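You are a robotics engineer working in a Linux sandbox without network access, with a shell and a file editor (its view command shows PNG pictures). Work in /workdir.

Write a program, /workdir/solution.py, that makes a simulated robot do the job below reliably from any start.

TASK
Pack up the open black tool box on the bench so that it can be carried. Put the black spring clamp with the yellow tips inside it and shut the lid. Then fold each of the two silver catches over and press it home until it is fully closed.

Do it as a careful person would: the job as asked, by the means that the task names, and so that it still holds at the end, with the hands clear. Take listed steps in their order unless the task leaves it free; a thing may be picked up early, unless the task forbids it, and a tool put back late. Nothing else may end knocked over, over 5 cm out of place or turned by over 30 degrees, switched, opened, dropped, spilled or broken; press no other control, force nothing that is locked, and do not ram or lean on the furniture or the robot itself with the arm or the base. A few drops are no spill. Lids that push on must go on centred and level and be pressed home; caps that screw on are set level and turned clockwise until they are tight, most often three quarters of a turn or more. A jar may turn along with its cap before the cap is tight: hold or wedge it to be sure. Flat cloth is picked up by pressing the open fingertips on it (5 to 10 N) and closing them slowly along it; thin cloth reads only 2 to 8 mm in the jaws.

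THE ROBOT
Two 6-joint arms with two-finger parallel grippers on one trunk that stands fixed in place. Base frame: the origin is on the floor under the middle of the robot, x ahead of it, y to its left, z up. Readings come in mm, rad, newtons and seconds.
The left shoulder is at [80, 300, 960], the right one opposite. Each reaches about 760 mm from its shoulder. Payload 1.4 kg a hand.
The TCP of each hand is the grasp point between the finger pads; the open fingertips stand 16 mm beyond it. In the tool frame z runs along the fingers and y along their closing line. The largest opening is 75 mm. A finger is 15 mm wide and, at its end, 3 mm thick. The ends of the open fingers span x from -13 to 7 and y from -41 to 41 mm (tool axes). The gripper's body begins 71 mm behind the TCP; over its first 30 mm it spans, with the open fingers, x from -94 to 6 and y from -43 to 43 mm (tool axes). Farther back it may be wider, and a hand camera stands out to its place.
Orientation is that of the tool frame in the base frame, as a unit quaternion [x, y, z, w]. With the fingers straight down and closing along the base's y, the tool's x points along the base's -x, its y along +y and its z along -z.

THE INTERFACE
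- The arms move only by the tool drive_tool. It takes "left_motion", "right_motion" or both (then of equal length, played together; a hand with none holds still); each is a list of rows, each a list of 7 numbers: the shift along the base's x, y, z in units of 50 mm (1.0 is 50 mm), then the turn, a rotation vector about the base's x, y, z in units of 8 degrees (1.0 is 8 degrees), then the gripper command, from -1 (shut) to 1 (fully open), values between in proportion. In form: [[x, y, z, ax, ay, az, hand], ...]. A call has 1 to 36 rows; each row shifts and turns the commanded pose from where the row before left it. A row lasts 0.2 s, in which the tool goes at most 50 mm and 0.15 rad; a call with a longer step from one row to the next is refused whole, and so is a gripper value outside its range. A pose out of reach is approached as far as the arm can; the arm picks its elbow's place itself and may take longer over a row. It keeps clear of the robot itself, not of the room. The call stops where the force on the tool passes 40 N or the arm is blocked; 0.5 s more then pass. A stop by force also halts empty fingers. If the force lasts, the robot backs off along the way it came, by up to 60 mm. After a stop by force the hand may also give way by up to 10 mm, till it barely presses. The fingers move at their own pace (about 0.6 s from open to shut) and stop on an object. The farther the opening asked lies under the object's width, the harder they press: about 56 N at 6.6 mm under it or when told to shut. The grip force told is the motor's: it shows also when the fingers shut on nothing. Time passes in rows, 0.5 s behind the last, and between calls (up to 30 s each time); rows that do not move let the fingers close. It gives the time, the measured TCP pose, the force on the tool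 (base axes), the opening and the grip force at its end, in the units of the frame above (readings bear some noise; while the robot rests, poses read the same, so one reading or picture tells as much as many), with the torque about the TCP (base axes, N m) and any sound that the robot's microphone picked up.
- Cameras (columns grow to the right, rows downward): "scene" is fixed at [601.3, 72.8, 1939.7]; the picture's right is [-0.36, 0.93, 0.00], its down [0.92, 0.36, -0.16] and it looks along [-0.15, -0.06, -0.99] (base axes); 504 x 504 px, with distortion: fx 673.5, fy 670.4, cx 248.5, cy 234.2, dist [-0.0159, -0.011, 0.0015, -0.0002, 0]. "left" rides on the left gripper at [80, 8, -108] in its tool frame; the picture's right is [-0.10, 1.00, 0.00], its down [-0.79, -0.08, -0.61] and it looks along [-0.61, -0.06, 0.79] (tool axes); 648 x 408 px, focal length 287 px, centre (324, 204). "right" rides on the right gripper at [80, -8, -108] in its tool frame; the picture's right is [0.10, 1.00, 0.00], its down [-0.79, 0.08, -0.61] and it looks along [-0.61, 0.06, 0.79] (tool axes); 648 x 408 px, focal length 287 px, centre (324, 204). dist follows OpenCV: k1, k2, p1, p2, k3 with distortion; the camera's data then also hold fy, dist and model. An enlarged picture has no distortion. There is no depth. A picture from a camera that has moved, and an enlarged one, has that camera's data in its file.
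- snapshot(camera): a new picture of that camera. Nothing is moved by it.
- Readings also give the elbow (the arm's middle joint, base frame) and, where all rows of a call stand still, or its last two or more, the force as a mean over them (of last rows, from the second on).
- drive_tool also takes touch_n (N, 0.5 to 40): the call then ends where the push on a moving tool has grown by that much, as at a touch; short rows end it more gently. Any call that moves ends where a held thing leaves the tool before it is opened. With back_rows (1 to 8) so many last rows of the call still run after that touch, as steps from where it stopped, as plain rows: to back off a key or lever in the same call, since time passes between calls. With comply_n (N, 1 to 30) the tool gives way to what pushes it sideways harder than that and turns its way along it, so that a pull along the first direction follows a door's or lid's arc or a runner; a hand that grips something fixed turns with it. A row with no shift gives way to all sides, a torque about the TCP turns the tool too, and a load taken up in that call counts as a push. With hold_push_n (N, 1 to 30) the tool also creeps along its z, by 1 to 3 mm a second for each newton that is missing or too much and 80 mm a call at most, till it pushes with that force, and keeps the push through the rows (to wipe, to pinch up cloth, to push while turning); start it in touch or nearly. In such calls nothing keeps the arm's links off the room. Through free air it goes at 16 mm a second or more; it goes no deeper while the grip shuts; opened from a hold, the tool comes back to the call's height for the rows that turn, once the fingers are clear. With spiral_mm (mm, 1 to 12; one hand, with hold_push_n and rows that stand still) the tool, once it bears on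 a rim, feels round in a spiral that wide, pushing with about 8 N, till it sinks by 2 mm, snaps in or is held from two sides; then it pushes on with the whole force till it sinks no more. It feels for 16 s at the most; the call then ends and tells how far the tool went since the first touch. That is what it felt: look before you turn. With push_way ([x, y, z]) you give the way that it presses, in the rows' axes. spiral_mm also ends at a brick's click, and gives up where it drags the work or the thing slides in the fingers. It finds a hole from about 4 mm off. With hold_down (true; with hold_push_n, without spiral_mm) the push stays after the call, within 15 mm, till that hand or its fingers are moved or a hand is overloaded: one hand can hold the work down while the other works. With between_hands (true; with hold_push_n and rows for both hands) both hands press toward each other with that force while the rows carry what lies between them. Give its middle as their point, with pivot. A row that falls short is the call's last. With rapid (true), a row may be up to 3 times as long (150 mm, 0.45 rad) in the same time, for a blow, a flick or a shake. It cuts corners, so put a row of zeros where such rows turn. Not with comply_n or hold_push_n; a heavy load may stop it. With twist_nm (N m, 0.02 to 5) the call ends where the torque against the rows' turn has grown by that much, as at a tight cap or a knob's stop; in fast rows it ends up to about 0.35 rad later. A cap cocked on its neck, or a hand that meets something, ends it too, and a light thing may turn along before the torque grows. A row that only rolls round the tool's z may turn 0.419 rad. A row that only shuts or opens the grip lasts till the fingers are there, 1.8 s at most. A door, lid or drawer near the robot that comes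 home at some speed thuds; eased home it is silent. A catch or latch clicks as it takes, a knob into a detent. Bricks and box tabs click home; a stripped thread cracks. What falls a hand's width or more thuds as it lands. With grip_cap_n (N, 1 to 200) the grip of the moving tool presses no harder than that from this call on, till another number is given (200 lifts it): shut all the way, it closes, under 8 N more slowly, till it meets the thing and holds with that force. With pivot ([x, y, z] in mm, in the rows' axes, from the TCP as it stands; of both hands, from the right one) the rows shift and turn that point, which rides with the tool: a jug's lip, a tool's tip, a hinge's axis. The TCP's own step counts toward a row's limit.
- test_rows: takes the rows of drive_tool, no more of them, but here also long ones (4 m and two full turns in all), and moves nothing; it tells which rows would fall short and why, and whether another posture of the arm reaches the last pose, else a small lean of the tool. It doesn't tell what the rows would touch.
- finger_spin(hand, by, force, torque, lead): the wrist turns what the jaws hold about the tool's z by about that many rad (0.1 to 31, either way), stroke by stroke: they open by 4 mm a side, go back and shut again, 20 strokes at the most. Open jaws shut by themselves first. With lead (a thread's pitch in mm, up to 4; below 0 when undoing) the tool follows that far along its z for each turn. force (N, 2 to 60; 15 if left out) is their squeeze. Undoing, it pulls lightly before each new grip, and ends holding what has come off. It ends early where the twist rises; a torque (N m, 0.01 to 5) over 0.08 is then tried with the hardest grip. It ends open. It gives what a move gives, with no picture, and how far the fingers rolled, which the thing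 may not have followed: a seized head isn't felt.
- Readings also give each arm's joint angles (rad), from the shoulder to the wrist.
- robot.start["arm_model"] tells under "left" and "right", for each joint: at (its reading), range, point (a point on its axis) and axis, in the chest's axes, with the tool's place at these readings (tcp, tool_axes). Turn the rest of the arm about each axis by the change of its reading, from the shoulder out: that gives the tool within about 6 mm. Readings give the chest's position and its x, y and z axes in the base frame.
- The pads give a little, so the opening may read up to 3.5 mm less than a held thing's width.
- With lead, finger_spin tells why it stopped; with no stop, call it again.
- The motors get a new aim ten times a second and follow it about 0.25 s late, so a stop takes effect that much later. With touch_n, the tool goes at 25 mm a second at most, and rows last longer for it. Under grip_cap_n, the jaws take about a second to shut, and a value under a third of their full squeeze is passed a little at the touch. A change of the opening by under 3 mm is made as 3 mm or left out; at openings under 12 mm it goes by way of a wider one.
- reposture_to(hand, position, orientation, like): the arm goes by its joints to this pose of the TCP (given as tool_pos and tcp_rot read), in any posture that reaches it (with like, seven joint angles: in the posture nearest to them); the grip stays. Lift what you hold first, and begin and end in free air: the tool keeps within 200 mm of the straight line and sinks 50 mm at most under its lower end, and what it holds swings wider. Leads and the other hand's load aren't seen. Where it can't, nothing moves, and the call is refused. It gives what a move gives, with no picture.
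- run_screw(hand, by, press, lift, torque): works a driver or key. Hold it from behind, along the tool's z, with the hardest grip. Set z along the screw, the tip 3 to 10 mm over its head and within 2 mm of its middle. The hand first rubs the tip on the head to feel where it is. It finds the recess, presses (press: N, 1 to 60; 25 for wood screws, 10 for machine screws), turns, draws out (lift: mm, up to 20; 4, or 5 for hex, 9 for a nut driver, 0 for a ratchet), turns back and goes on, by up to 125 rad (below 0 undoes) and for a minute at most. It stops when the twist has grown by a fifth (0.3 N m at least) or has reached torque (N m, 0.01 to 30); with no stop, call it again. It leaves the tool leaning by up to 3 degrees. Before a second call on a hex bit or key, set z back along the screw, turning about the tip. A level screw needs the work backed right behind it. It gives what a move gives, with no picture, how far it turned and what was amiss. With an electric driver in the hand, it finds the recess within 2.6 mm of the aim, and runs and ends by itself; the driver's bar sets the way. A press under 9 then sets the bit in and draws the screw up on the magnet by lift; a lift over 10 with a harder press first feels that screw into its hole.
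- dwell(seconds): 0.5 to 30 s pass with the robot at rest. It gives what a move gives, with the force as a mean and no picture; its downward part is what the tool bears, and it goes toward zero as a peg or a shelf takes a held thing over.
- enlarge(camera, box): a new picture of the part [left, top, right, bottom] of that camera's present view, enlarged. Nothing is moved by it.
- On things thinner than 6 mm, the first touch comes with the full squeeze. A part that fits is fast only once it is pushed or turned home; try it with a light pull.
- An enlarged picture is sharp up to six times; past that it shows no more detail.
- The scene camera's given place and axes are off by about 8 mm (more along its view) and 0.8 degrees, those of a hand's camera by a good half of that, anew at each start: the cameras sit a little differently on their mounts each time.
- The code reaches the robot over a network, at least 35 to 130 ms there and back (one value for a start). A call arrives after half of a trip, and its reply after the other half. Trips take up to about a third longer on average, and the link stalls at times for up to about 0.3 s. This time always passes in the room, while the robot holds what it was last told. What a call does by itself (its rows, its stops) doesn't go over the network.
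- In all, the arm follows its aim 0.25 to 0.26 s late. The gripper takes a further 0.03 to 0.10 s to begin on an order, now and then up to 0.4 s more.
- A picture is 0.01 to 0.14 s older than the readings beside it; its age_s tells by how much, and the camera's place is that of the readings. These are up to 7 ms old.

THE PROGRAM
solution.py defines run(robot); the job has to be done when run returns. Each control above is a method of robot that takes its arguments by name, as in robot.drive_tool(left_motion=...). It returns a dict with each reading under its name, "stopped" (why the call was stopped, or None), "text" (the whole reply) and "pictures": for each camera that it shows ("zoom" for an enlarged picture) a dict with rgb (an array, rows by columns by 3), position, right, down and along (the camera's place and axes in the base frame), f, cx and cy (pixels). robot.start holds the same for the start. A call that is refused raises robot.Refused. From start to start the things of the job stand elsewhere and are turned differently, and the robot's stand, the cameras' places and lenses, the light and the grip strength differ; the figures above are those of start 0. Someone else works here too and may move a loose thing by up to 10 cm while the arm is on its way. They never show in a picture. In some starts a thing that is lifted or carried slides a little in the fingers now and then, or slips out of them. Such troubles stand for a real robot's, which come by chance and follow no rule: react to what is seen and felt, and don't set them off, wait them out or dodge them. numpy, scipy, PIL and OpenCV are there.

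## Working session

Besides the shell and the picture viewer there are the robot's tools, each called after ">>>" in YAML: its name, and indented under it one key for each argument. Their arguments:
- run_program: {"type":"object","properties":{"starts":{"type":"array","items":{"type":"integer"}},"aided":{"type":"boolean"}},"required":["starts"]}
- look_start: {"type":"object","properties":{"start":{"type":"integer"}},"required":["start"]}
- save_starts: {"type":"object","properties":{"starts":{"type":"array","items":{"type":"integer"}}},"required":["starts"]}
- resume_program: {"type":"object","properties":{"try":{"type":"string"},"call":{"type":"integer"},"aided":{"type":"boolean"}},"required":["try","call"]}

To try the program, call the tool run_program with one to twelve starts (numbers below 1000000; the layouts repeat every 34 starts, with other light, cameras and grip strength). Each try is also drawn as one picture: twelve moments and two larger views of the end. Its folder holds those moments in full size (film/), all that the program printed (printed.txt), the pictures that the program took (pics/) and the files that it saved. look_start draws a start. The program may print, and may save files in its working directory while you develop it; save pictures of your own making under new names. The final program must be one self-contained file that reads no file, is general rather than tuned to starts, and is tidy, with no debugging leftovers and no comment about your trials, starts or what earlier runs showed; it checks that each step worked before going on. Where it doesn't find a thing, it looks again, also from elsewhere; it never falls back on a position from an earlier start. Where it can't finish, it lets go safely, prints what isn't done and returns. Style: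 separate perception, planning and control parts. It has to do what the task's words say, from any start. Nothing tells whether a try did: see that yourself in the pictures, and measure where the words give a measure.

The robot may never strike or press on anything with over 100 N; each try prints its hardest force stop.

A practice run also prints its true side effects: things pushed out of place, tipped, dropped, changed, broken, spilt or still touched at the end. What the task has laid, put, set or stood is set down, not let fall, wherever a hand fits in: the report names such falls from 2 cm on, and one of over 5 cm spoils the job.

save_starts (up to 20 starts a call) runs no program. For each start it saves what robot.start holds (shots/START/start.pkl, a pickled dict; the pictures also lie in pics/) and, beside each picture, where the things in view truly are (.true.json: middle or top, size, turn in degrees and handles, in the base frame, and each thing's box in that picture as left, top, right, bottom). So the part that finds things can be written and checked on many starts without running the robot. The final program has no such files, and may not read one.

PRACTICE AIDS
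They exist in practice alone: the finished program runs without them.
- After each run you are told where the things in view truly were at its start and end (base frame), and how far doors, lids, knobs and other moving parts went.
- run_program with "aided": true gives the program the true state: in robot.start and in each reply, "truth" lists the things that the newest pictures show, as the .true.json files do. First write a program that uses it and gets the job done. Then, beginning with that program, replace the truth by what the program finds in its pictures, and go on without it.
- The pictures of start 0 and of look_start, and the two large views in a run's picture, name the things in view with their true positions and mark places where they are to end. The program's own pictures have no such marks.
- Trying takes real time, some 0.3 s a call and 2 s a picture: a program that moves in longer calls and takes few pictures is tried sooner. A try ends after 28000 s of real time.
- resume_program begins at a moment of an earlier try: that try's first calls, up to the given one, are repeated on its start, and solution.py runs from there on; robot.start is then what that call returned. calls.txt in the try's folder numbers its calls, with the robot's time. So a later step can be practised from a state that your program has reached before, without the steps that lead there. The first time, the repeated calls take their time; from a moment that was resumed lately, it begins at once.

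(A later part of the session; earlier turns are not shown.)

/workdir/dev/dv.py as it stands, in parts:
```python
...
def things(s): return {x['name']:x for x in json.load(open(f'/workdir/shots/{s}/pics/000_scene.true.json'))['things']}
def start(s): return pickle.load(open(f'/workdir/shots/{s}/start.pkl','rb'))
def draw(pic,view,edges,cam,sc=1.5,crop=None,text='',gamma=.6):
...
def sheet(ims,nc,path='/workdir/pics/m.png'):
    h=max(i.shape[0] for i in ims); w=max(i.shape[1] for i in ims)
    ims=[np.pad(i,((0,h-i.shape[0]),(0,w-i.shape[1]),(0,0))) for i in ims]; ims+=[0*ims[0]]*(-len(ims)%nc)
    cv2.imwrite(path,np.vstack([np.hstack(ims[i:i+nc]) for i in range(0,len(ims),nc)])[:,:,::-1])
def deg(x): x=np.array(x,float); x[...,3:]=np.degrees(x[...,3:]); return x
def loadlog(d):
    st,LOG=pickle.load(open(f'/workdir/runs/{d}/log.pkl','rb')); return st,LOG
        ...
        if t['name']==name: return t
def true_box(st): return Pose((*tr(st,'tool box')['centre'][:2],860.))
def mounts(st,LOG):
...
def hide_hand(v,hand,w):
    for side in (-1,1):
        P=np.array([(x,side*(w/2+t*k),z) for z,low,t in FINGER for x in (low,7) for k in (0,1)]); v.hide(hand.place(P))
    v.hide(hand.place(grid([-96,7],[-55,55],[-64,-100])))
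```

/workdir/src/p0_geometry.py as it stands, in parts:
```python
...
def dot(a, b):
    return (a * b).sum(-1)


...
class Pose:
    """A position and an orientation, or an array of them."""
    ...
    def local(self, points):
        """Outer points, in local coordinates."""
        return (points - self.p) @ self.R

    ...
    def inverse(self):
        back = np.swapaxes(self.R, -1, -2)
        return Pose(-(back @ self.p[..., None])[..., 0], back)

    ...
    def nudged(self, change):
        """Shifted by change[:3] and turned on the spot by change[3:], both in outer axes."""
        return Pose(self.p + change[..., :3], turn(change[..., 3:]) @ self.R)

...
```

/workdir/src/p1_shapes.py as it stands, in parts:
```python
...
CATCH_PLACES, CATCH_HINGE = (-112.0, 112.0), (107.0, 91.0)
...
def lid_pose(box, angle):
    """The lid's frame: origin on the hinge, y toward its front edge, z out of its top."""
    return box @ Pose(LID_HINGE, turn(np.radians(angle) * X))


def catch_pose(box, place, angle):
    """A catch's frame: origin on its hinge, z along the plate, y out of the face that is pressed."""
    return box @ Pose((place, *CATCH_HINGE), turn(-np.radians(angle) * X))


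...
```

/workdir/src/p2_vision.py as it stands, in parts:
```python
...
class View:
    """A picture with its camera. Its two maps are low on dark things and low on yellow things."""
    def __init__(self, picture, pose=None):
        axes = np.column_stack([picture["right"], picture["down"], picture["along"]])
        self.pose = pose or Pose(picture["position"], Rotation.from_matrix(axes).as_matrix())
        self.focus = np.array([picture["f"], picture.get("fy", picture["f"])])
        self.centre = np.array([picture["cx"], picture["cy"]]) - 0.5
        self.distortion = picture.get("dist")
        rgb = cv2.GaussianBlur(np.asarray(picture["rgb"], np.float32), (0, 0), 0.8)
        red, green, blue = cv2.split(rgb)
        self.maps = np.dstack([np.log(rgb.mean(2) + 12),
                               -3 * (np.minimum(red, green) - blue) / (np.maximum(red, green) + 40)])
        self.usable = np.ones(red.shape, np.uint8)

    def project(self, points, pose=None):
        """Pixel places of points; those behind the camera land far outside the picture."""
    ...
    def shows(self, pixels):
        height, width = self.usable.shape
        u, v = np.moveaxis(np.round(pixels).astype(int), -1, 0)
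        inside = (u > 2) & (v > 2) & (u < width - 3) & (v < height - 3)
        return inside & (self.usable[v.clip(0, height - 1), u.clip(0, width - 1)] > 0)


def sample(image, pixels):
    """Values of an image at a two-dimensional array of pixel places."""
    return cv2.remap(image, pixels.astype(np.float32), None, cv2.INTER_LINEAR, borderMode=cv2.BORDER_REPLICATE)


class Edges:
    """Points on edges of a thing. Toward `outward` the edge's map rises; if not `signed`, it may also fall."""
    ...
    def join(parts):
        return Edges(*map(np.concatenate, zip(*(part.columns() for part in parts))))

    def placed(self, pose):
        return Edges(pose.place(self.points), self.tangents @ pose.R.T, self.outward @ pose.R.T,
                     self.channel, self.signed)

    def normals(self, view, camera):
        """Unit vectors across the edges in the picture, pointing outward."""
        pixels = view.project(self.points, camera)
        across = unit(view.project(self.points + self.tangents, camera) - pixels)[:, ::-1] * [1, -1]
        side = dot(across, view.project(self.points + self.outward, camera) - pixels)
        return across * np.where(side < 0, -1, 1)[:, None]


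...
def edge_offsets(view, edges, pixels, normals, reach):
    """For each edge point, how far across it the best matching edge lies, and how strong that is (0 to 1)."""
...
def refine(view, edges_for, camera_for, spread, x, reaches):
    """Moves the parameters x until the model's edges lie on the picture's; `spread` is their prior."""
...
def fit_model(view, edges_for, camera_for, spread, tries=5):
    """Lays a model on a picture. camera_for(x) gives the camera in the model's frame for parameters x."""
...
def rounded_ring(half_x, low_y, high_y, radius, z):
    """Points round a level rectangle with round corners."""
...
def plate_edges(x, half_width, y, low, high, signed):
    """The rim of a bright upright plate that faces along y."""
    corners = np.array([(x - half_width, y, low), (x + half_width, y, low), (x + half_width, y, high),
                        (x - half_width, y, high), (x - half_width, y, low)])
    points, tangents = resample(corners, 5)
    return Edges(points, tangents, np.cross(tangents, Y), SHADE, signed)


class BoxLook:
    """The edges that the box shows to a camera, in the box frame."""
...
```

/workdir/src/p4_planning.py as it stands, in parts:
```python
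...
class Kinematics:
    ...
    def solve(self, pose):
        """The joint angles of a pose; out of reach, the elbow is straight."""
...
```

View /workdir/pics/m.png

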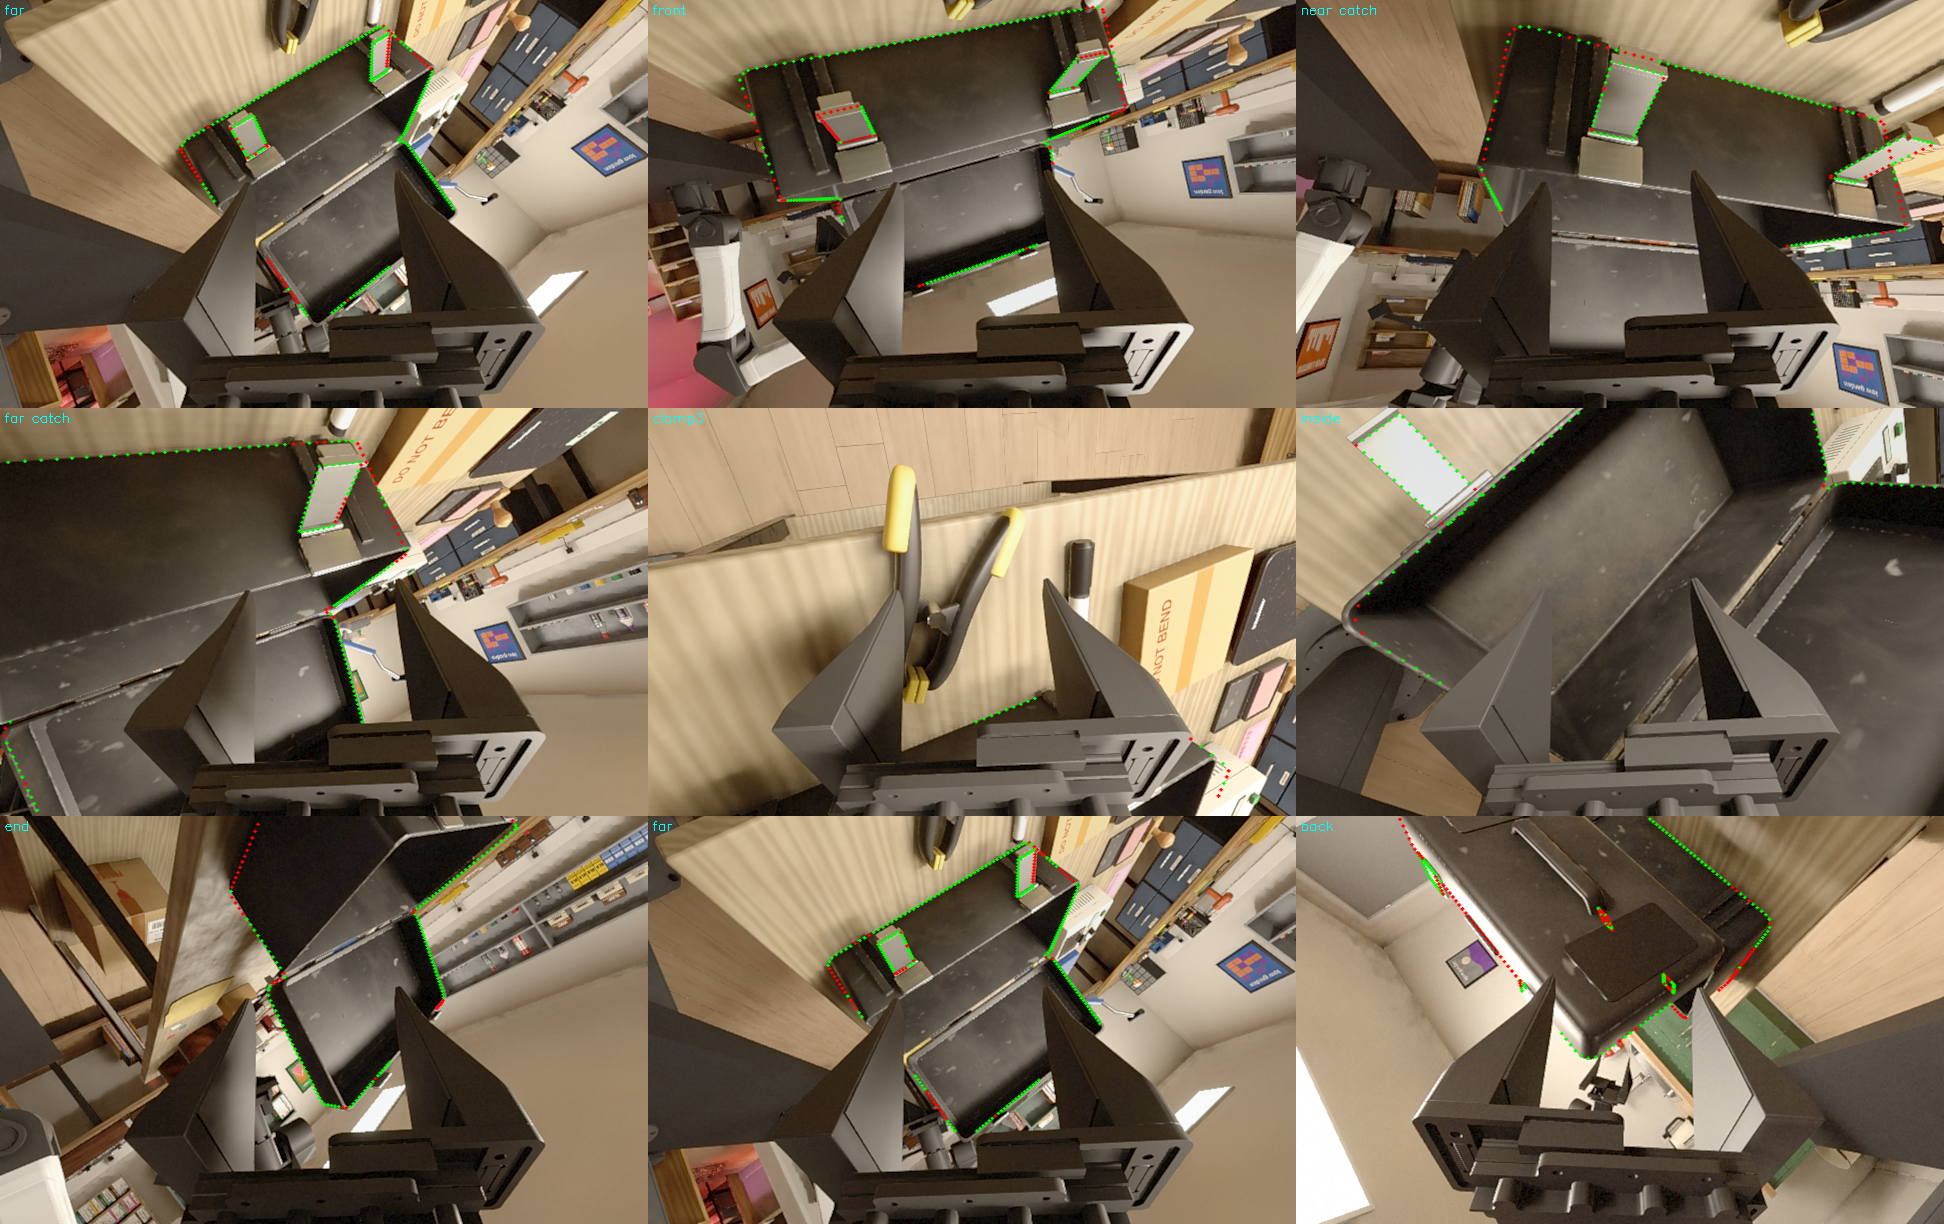

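```bash
cd /workdir/dev; cat > t.py <<'E'
from dv import *
def g(d,tag,crop,sc,side=None):
    st,LOG=loadlog(d); e=[e for e in LOG if e['tag']==tag and (side is None or e['side']==side)][0]
    im=e['pic']['rgb'][crop[1]:crop[3],crop[0]:crop[2]]
    return cv2.resize((255*(im/255.)**.45).astype(np.uint8),None,fx=sc,fy=sc,interpolation=cv2.INTER_CUBIC)[::-1,::-1]
sheet([g('010_start9','near catch',(150,0,648,260),1.9),g('010_start5','front',(80,0,578,260),1.9),g('010_start9','end',(150,0,648,300),1.9,'right'),g('010_start5','end',(100,20,598,320),1.9,'left')],2)
E
python3 t.py
```

```text
(no output)
```

View /workdir/pics/m.png

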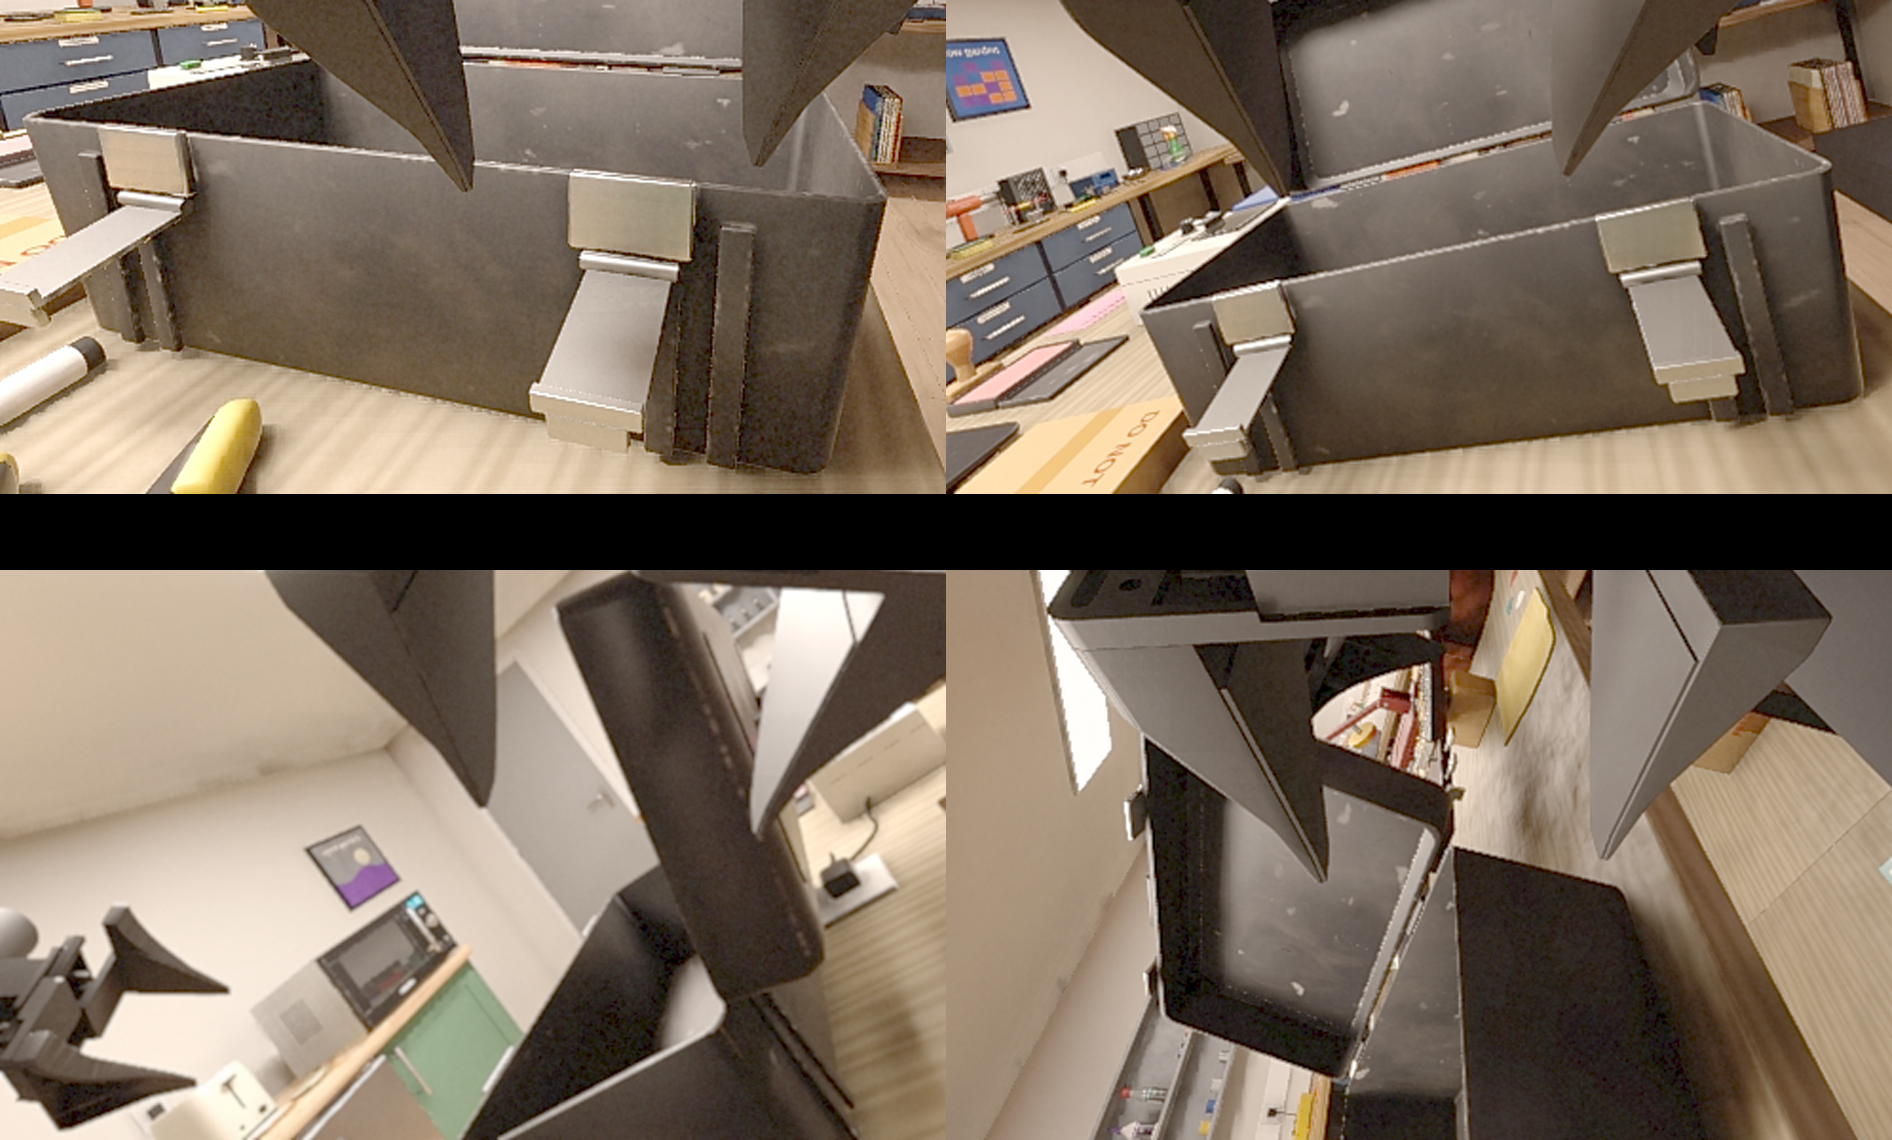

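```bash
cd /workdir; sed -i 's/np.log(rgb.mean(2) + 12)/1.4 * np.log(rgb.mean(2) + 50)/' src/p2_vision.py; cd dev; cat > cal.py <<'E'
from dv import *
from scipy.spatial import cKDTree
import sys
P=dict(Lt=200,Lb=198,Wt=100,Wb=99,r=12,H=123,z0=2,bw=20,by=105,b0=96,b1=122,cw=16,cin=3,cout=7,cl=58,c0=6,lL=200,u0=6,u1=206,lr=12,lh=55,lc=6,lt=1,sw=20,su=214,s0=-8,s1=26,v0=0)
class Look(BoxLook):
    def __init__(s,view,lid,catches,p):
        s.view,s.lid,s.catches,s.p=view,lid_pose(Pose(),lid),catches,p
        body=[rounded_ring(p['Lb'],-p['Wb'],p['Wb'],p['r'],p['z0']),rounded_ring(p['Lt'],-p['Wt'],p['Wt'],p['r'],p['H'])]
        cover=[rounded_ring(p['lL']-i,p['u0']+i,p['u1']-i,p['lr'],z) for i,z in ((0,p['v0']),(p['lt'],p['lh']-p['lc']),(p['lt']+p['lc'],p['lh']))]
        s.solids=np.vstack(body),s.lid.place(np.vstack(cover))
    def __call__(s,camera):
        p=s.p; c=s.catches; s.catches=(); parts=[BoxLook.__call__(s,camera)]; s.catches=c
        for place,angle in zip(CATCH_PLACES,c):
            if s.lid.local(camera.p)[1]>240: parts.append(plate_edges(place,p['sw'],p['su'],p['s0'],p['s1'],True).placed(s.lid))
            if camera.p[1]>180 and angle>80: e=plate_edges(place,p['bw'],p['by'],p['b0'],p['b1'],True); parts.append(e[e.points[:,2]>p['b0']+.1])
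            if camera.p[1]>100:
                catch=catch_pose(Pose(),place,angle); face=p['cout'] if catch.local(camera.p)[1]>5 else p['cin']
                e=plate_edges(0,p['cw'],face,p['c0'],p['cl'],False); parts.append(e[np.abs(e.points[:,0])>p['cw']-.1].placed(catch))
        return Edges.join(parts)
D=[]
for d in ('010_start0','010_start1','010_start5','010_start9'):
    st,LOG=loadlog(d); box=true_box(st); M=mounts(st,LOG)
    for e in LOG:
        if e['side']=='scene' or e['tag'] in ('up','clamp','clamp2','clamp3'): continue
        hand=Pose(*e['pose']); m=M[e['side']][0]; v=View(e['pic'],hand@m); hide_hand(v,hand,e['w'])
        D.append((d+e['side']+e['tag'],e['pic'],v,(lambda x,box=box,hand=hand,m=m: box.inverse()@hand.nudged(x)@m),np.array([6,6,6,.035,.035,.035])))
for s in range(0,34,2):
    pic=start(s)['pictures']['scene']; v=View(pic); box=Pose((*things(s)['tool box']['centre'][:2],860.))
    D.append((f'scene{s}',pic,v,(lambda x,box=box,v=v: box.inverse()@v.pose.nudged(x)),np.array([6,6,9,.01,.01,.01])))
keys=list(P); P0=dict(P); X_=[None]*len(D)
for it in range(6):
    H=np.zeros((len(keys),)*2); g=np.zeros(len(keys)); SU=[]
    for i,(tag,pic,v,cf,sp) in enumerate(D):
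        look=Look(v,105,(100,100),P)
        f=fit_model(v,look,cf,sp) if it in (0,3) else refine(v,look,cf,sp,X_[i],(4,3,3)); x=X_[i]=f.x; SU.append(f.support)
        cam=cf(x); e=look(cam); e=e[v.shows(v.project(e.points,cam))]; px=v.project(e.points,cam); n=e.normals(v,cam); o,sg=edge_offsets(v,e,px,n,6 if it<3 else 3)
        W=.25*sg/(1+(o/(2.5 if it<3 else 1))**2)
        B=np.stack([dot(v.project(e.points,cf(x+d))-px,n)*100 for d in np.diag(sp/100)],1); A=[]
        for k in keys:
            e2=Look(v,105,(100,100),{**P,k:P[k]+.05})(cam); j=cKDTree(np.c_[e2.points,e2.tangents*5]).query(np.c_[e.points,e.tangents*5])[1]
            dp=e2.points[j]-e.points; dp-=dot(dp,e.tangents)[:,None]*e.tangents; dp[np.linalg.norm(dp,axis=1)>.12]=0
            A.append(dot(v.project(e.points+dp,cam)-px,n)/.05)
        A=np.array(A).T; Hb=np.linalg.inv(B.T@(B*W[:,None])+np.eye(6)); AB=A.T@(B*W[:,None]); gb=B.T@(W*o)-x/sp
        H+=A.T@(A*W[:,None])-AB@Hb@AB.T; g+=A.T@(W*o)-AB@Hb@gb
    d=np.linalg.solve(H+.5*np.eye(len(keys)),g-.5*np.array([P[k]-P0[k] for k in keys])*.3)
    for k,dd in zip(keys,d): P[k]+=dd
    print(it,np.round(np.percentile(SU,[0,10,50,90]),2))
print({k:round(float(x),1) for k,x in P.items()})
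for (tag,*_),x,su in zip(D,X_,SU):
    if 'scene' not in tag and ('start0' in tag or 'start1' in tag): print(tag,deg(x),round(su,2))
print(deg(np.mean([x for d,x in zip(D,X_) if 'scene' in d[0]],0)),deg(np.mean([x for d,x in zip(D,X_) if 'left' in d[0]],0)))
ims=[draw(pic,v,Look(v,105,(100,100),P)(cf(x)),cf(x),1.,None,tag) for (tag,pic,v,cf,sp),x in zip(D,X_)]
sheet([ims[i] for i in (1,2,5,7,8,9)]+ims[-3:],3)
E
time python3 cal.py
```

```text
0 [0.6 0.6 0.7 0.8]
1 [0.6 0.7 0.8 0.8]
2 [0.6 0.7 0.8 0.9]
3 [0.6 0.8 0.8 0.9]
4 [0.6 0.8 0.8 0.9]
5 [0.6 0.8 0.8 0.9]
{'Lt': 195.8, 'Lb': 190.0, 'Wt': 100.5, 'Wb': 95.1, 'r': 4.6, 'H': 121.0, 'z0': 0.2, 'bw': 23.0, 'by': 107.1, 'b0': 96.0, 'b1': 124.9, 'cw': 16.6, 'cin': 6.6, 'cout': 7.0, 'cl': 58.0, 'c0': 6.0, 'lL': 199.2, 'u0': 1.6, 'u1': 206.4, 'lr': 10.7, 'lh': 53.9, 'lc': 5.4, 'lt': 3.2, 'sw': 19.7, 'su': 211.3, 's0': -12.5, 's1': 22.4, 'v0': 3.0}
010_start0leftfar [-6.2  3.6 -2.4  0.6 -0.3  1. ] 0.88
010_start0leftfront [-4.5  2.5 -3.   1.1 -0.1  0.8] 0.89
010_start0leftnear catch [-3.  -0.2 -0.8  1.2 -1.3  1. ] 0.81
010_start0leftfar catch [-5.1 -1.   0.9 -0.  -0.3  1. ] 0.82
010_start0leftinside [-6.2 -3.3  4.6 -0.9 -1.8  0.9] 0.81
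010_start0leftend [-8.1 -0.   2.1 -1.9 -1.9  1.2] 0.82
010_start0leftfar [-6.4  4.  -2.1  0.7 -0.3  1.3] 0.89
010_start0rightback [-4.6 -0.1 -0.4  1.4  0.5 -1.1] 0.63
010_start0rightend [-2.4 -4.1  2.2  1.8  0.1 -1.3] 0.78
010_start0rightback2 [-4.2 -4.3  2.4  0.4  1.  -1.2] 0.88
010_start1leftfar [-4.9  0.6  1.9 -1.5 -2.6 -0.8] 0.85
010_start1leftfront [-2.8  2.1  3.8 -1.3 -2.4 -0.8] 0.9
010_start1leftnear catch [-2.1 -1.4  2.9 -1.7 -2.  -0.9] 0.82
010_start1leftfar catch [-4.2  0.4  3.2 -1.1 -1.9 -1. ] 0.84
010_start1leftinside [-3.1 -5.5 -1.6 -1.   0.8 -1.6] 0.79
010_start1leftend [-6.7 -2.  -6.9  0.6  1.  -0.2] 0.81
010_start1leftfar [-5.9  0.1  2.7 -1.4 -2.7 -0.8] 0.83
010_start1rightend [-13.4  -0.5   4.2   0.6  -5.1  -3. ] 0.71
010_start1rightback2 [-10.   -2.9   1.5  -4.   -3.    0.2] 0.77
[ 0.3 -0.7 -5.8  0.1 -0.   0.1] [-5.3 -1.1  2.7 -0.4 -2.1 -0.4]
real	0m33.570s
user	0m33.300s
sys	0m0.816s
```

View /workdir/pics/m.png

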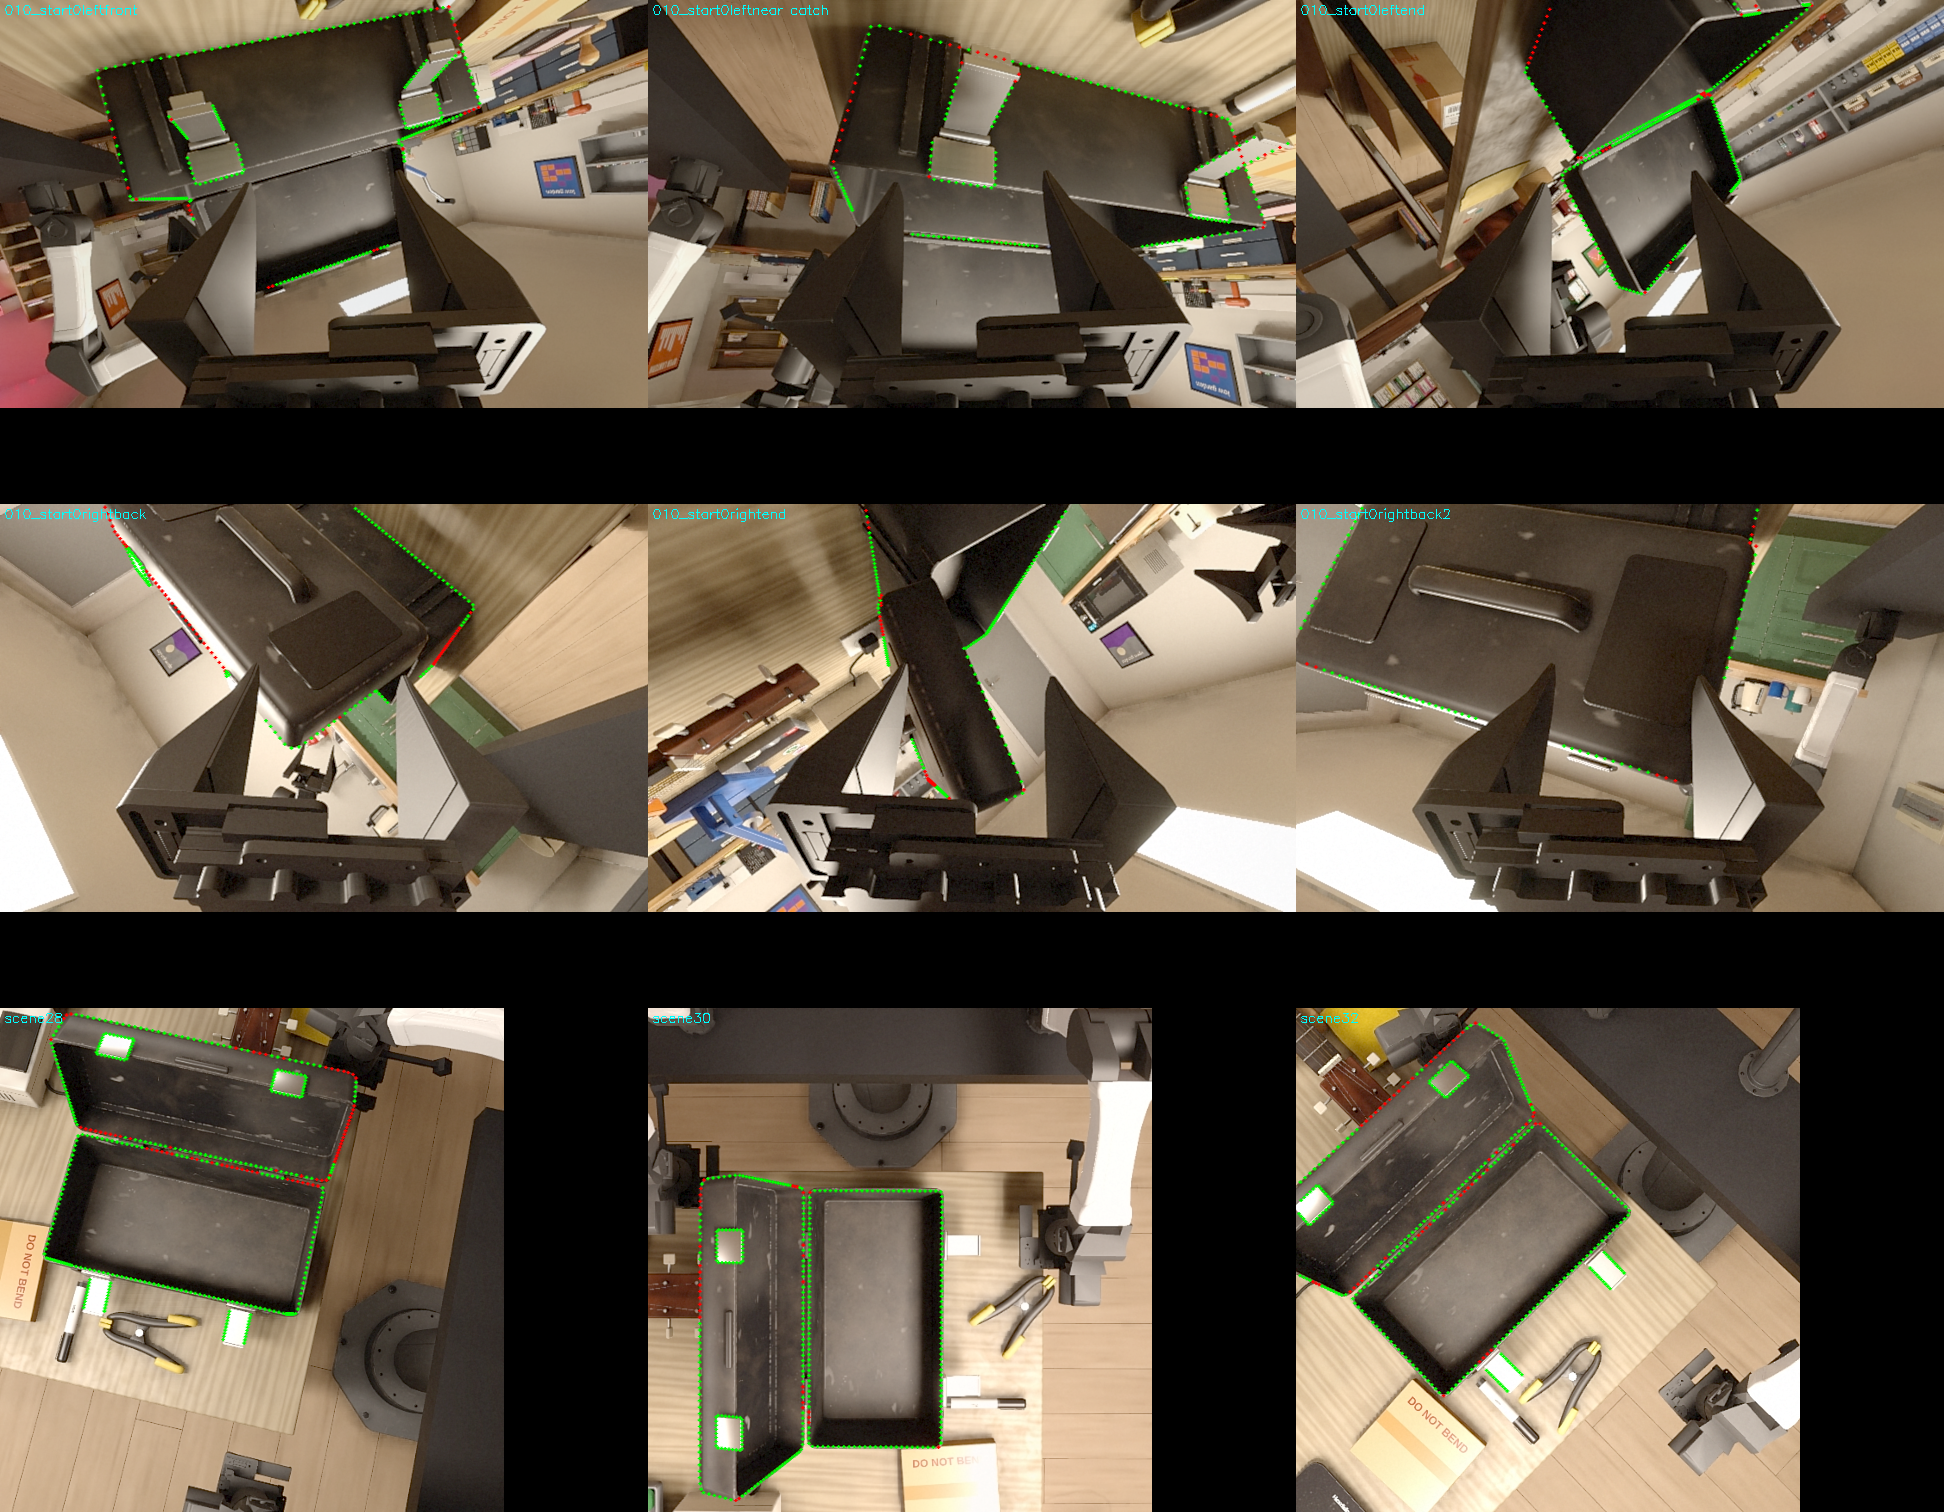

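```bash
cd /workdir
cd dev; cat > t.py <<'E'
from dv import *
ims=[]
for s in range(0,34,2):
    pic=start(s)['pictures']['scene']; v=View(pic); c=things(s)['spring clamp']['centre']
    xs=np.arange(-120,120,2.); P=np.stack([*np.meshgrid(c[0]+xs,c[1]+xs),np.full((120,120),872.)],-1)
    px=v.project(P); m=sample(v.maps,px); rgb=sample(pic['rgb'],px)
    d=cv2.GaussianBlur(m,(0,0),6)-cv2.GaussianBlur(m,(0,0),1)
    o=np.dstack([d[...,1]/.5,d[...,1]/.5*0+d[...,0]/.6,d[...,0]/.6]).clip(0,1)*255
    ims.append(cv2.resize(np.vstack([rgb,o.astype(np.uint8)]),None,fx=1.6,fy=1.6))
sheet(ims,9)
E
python3 t.py
```

```text
(no output)
```

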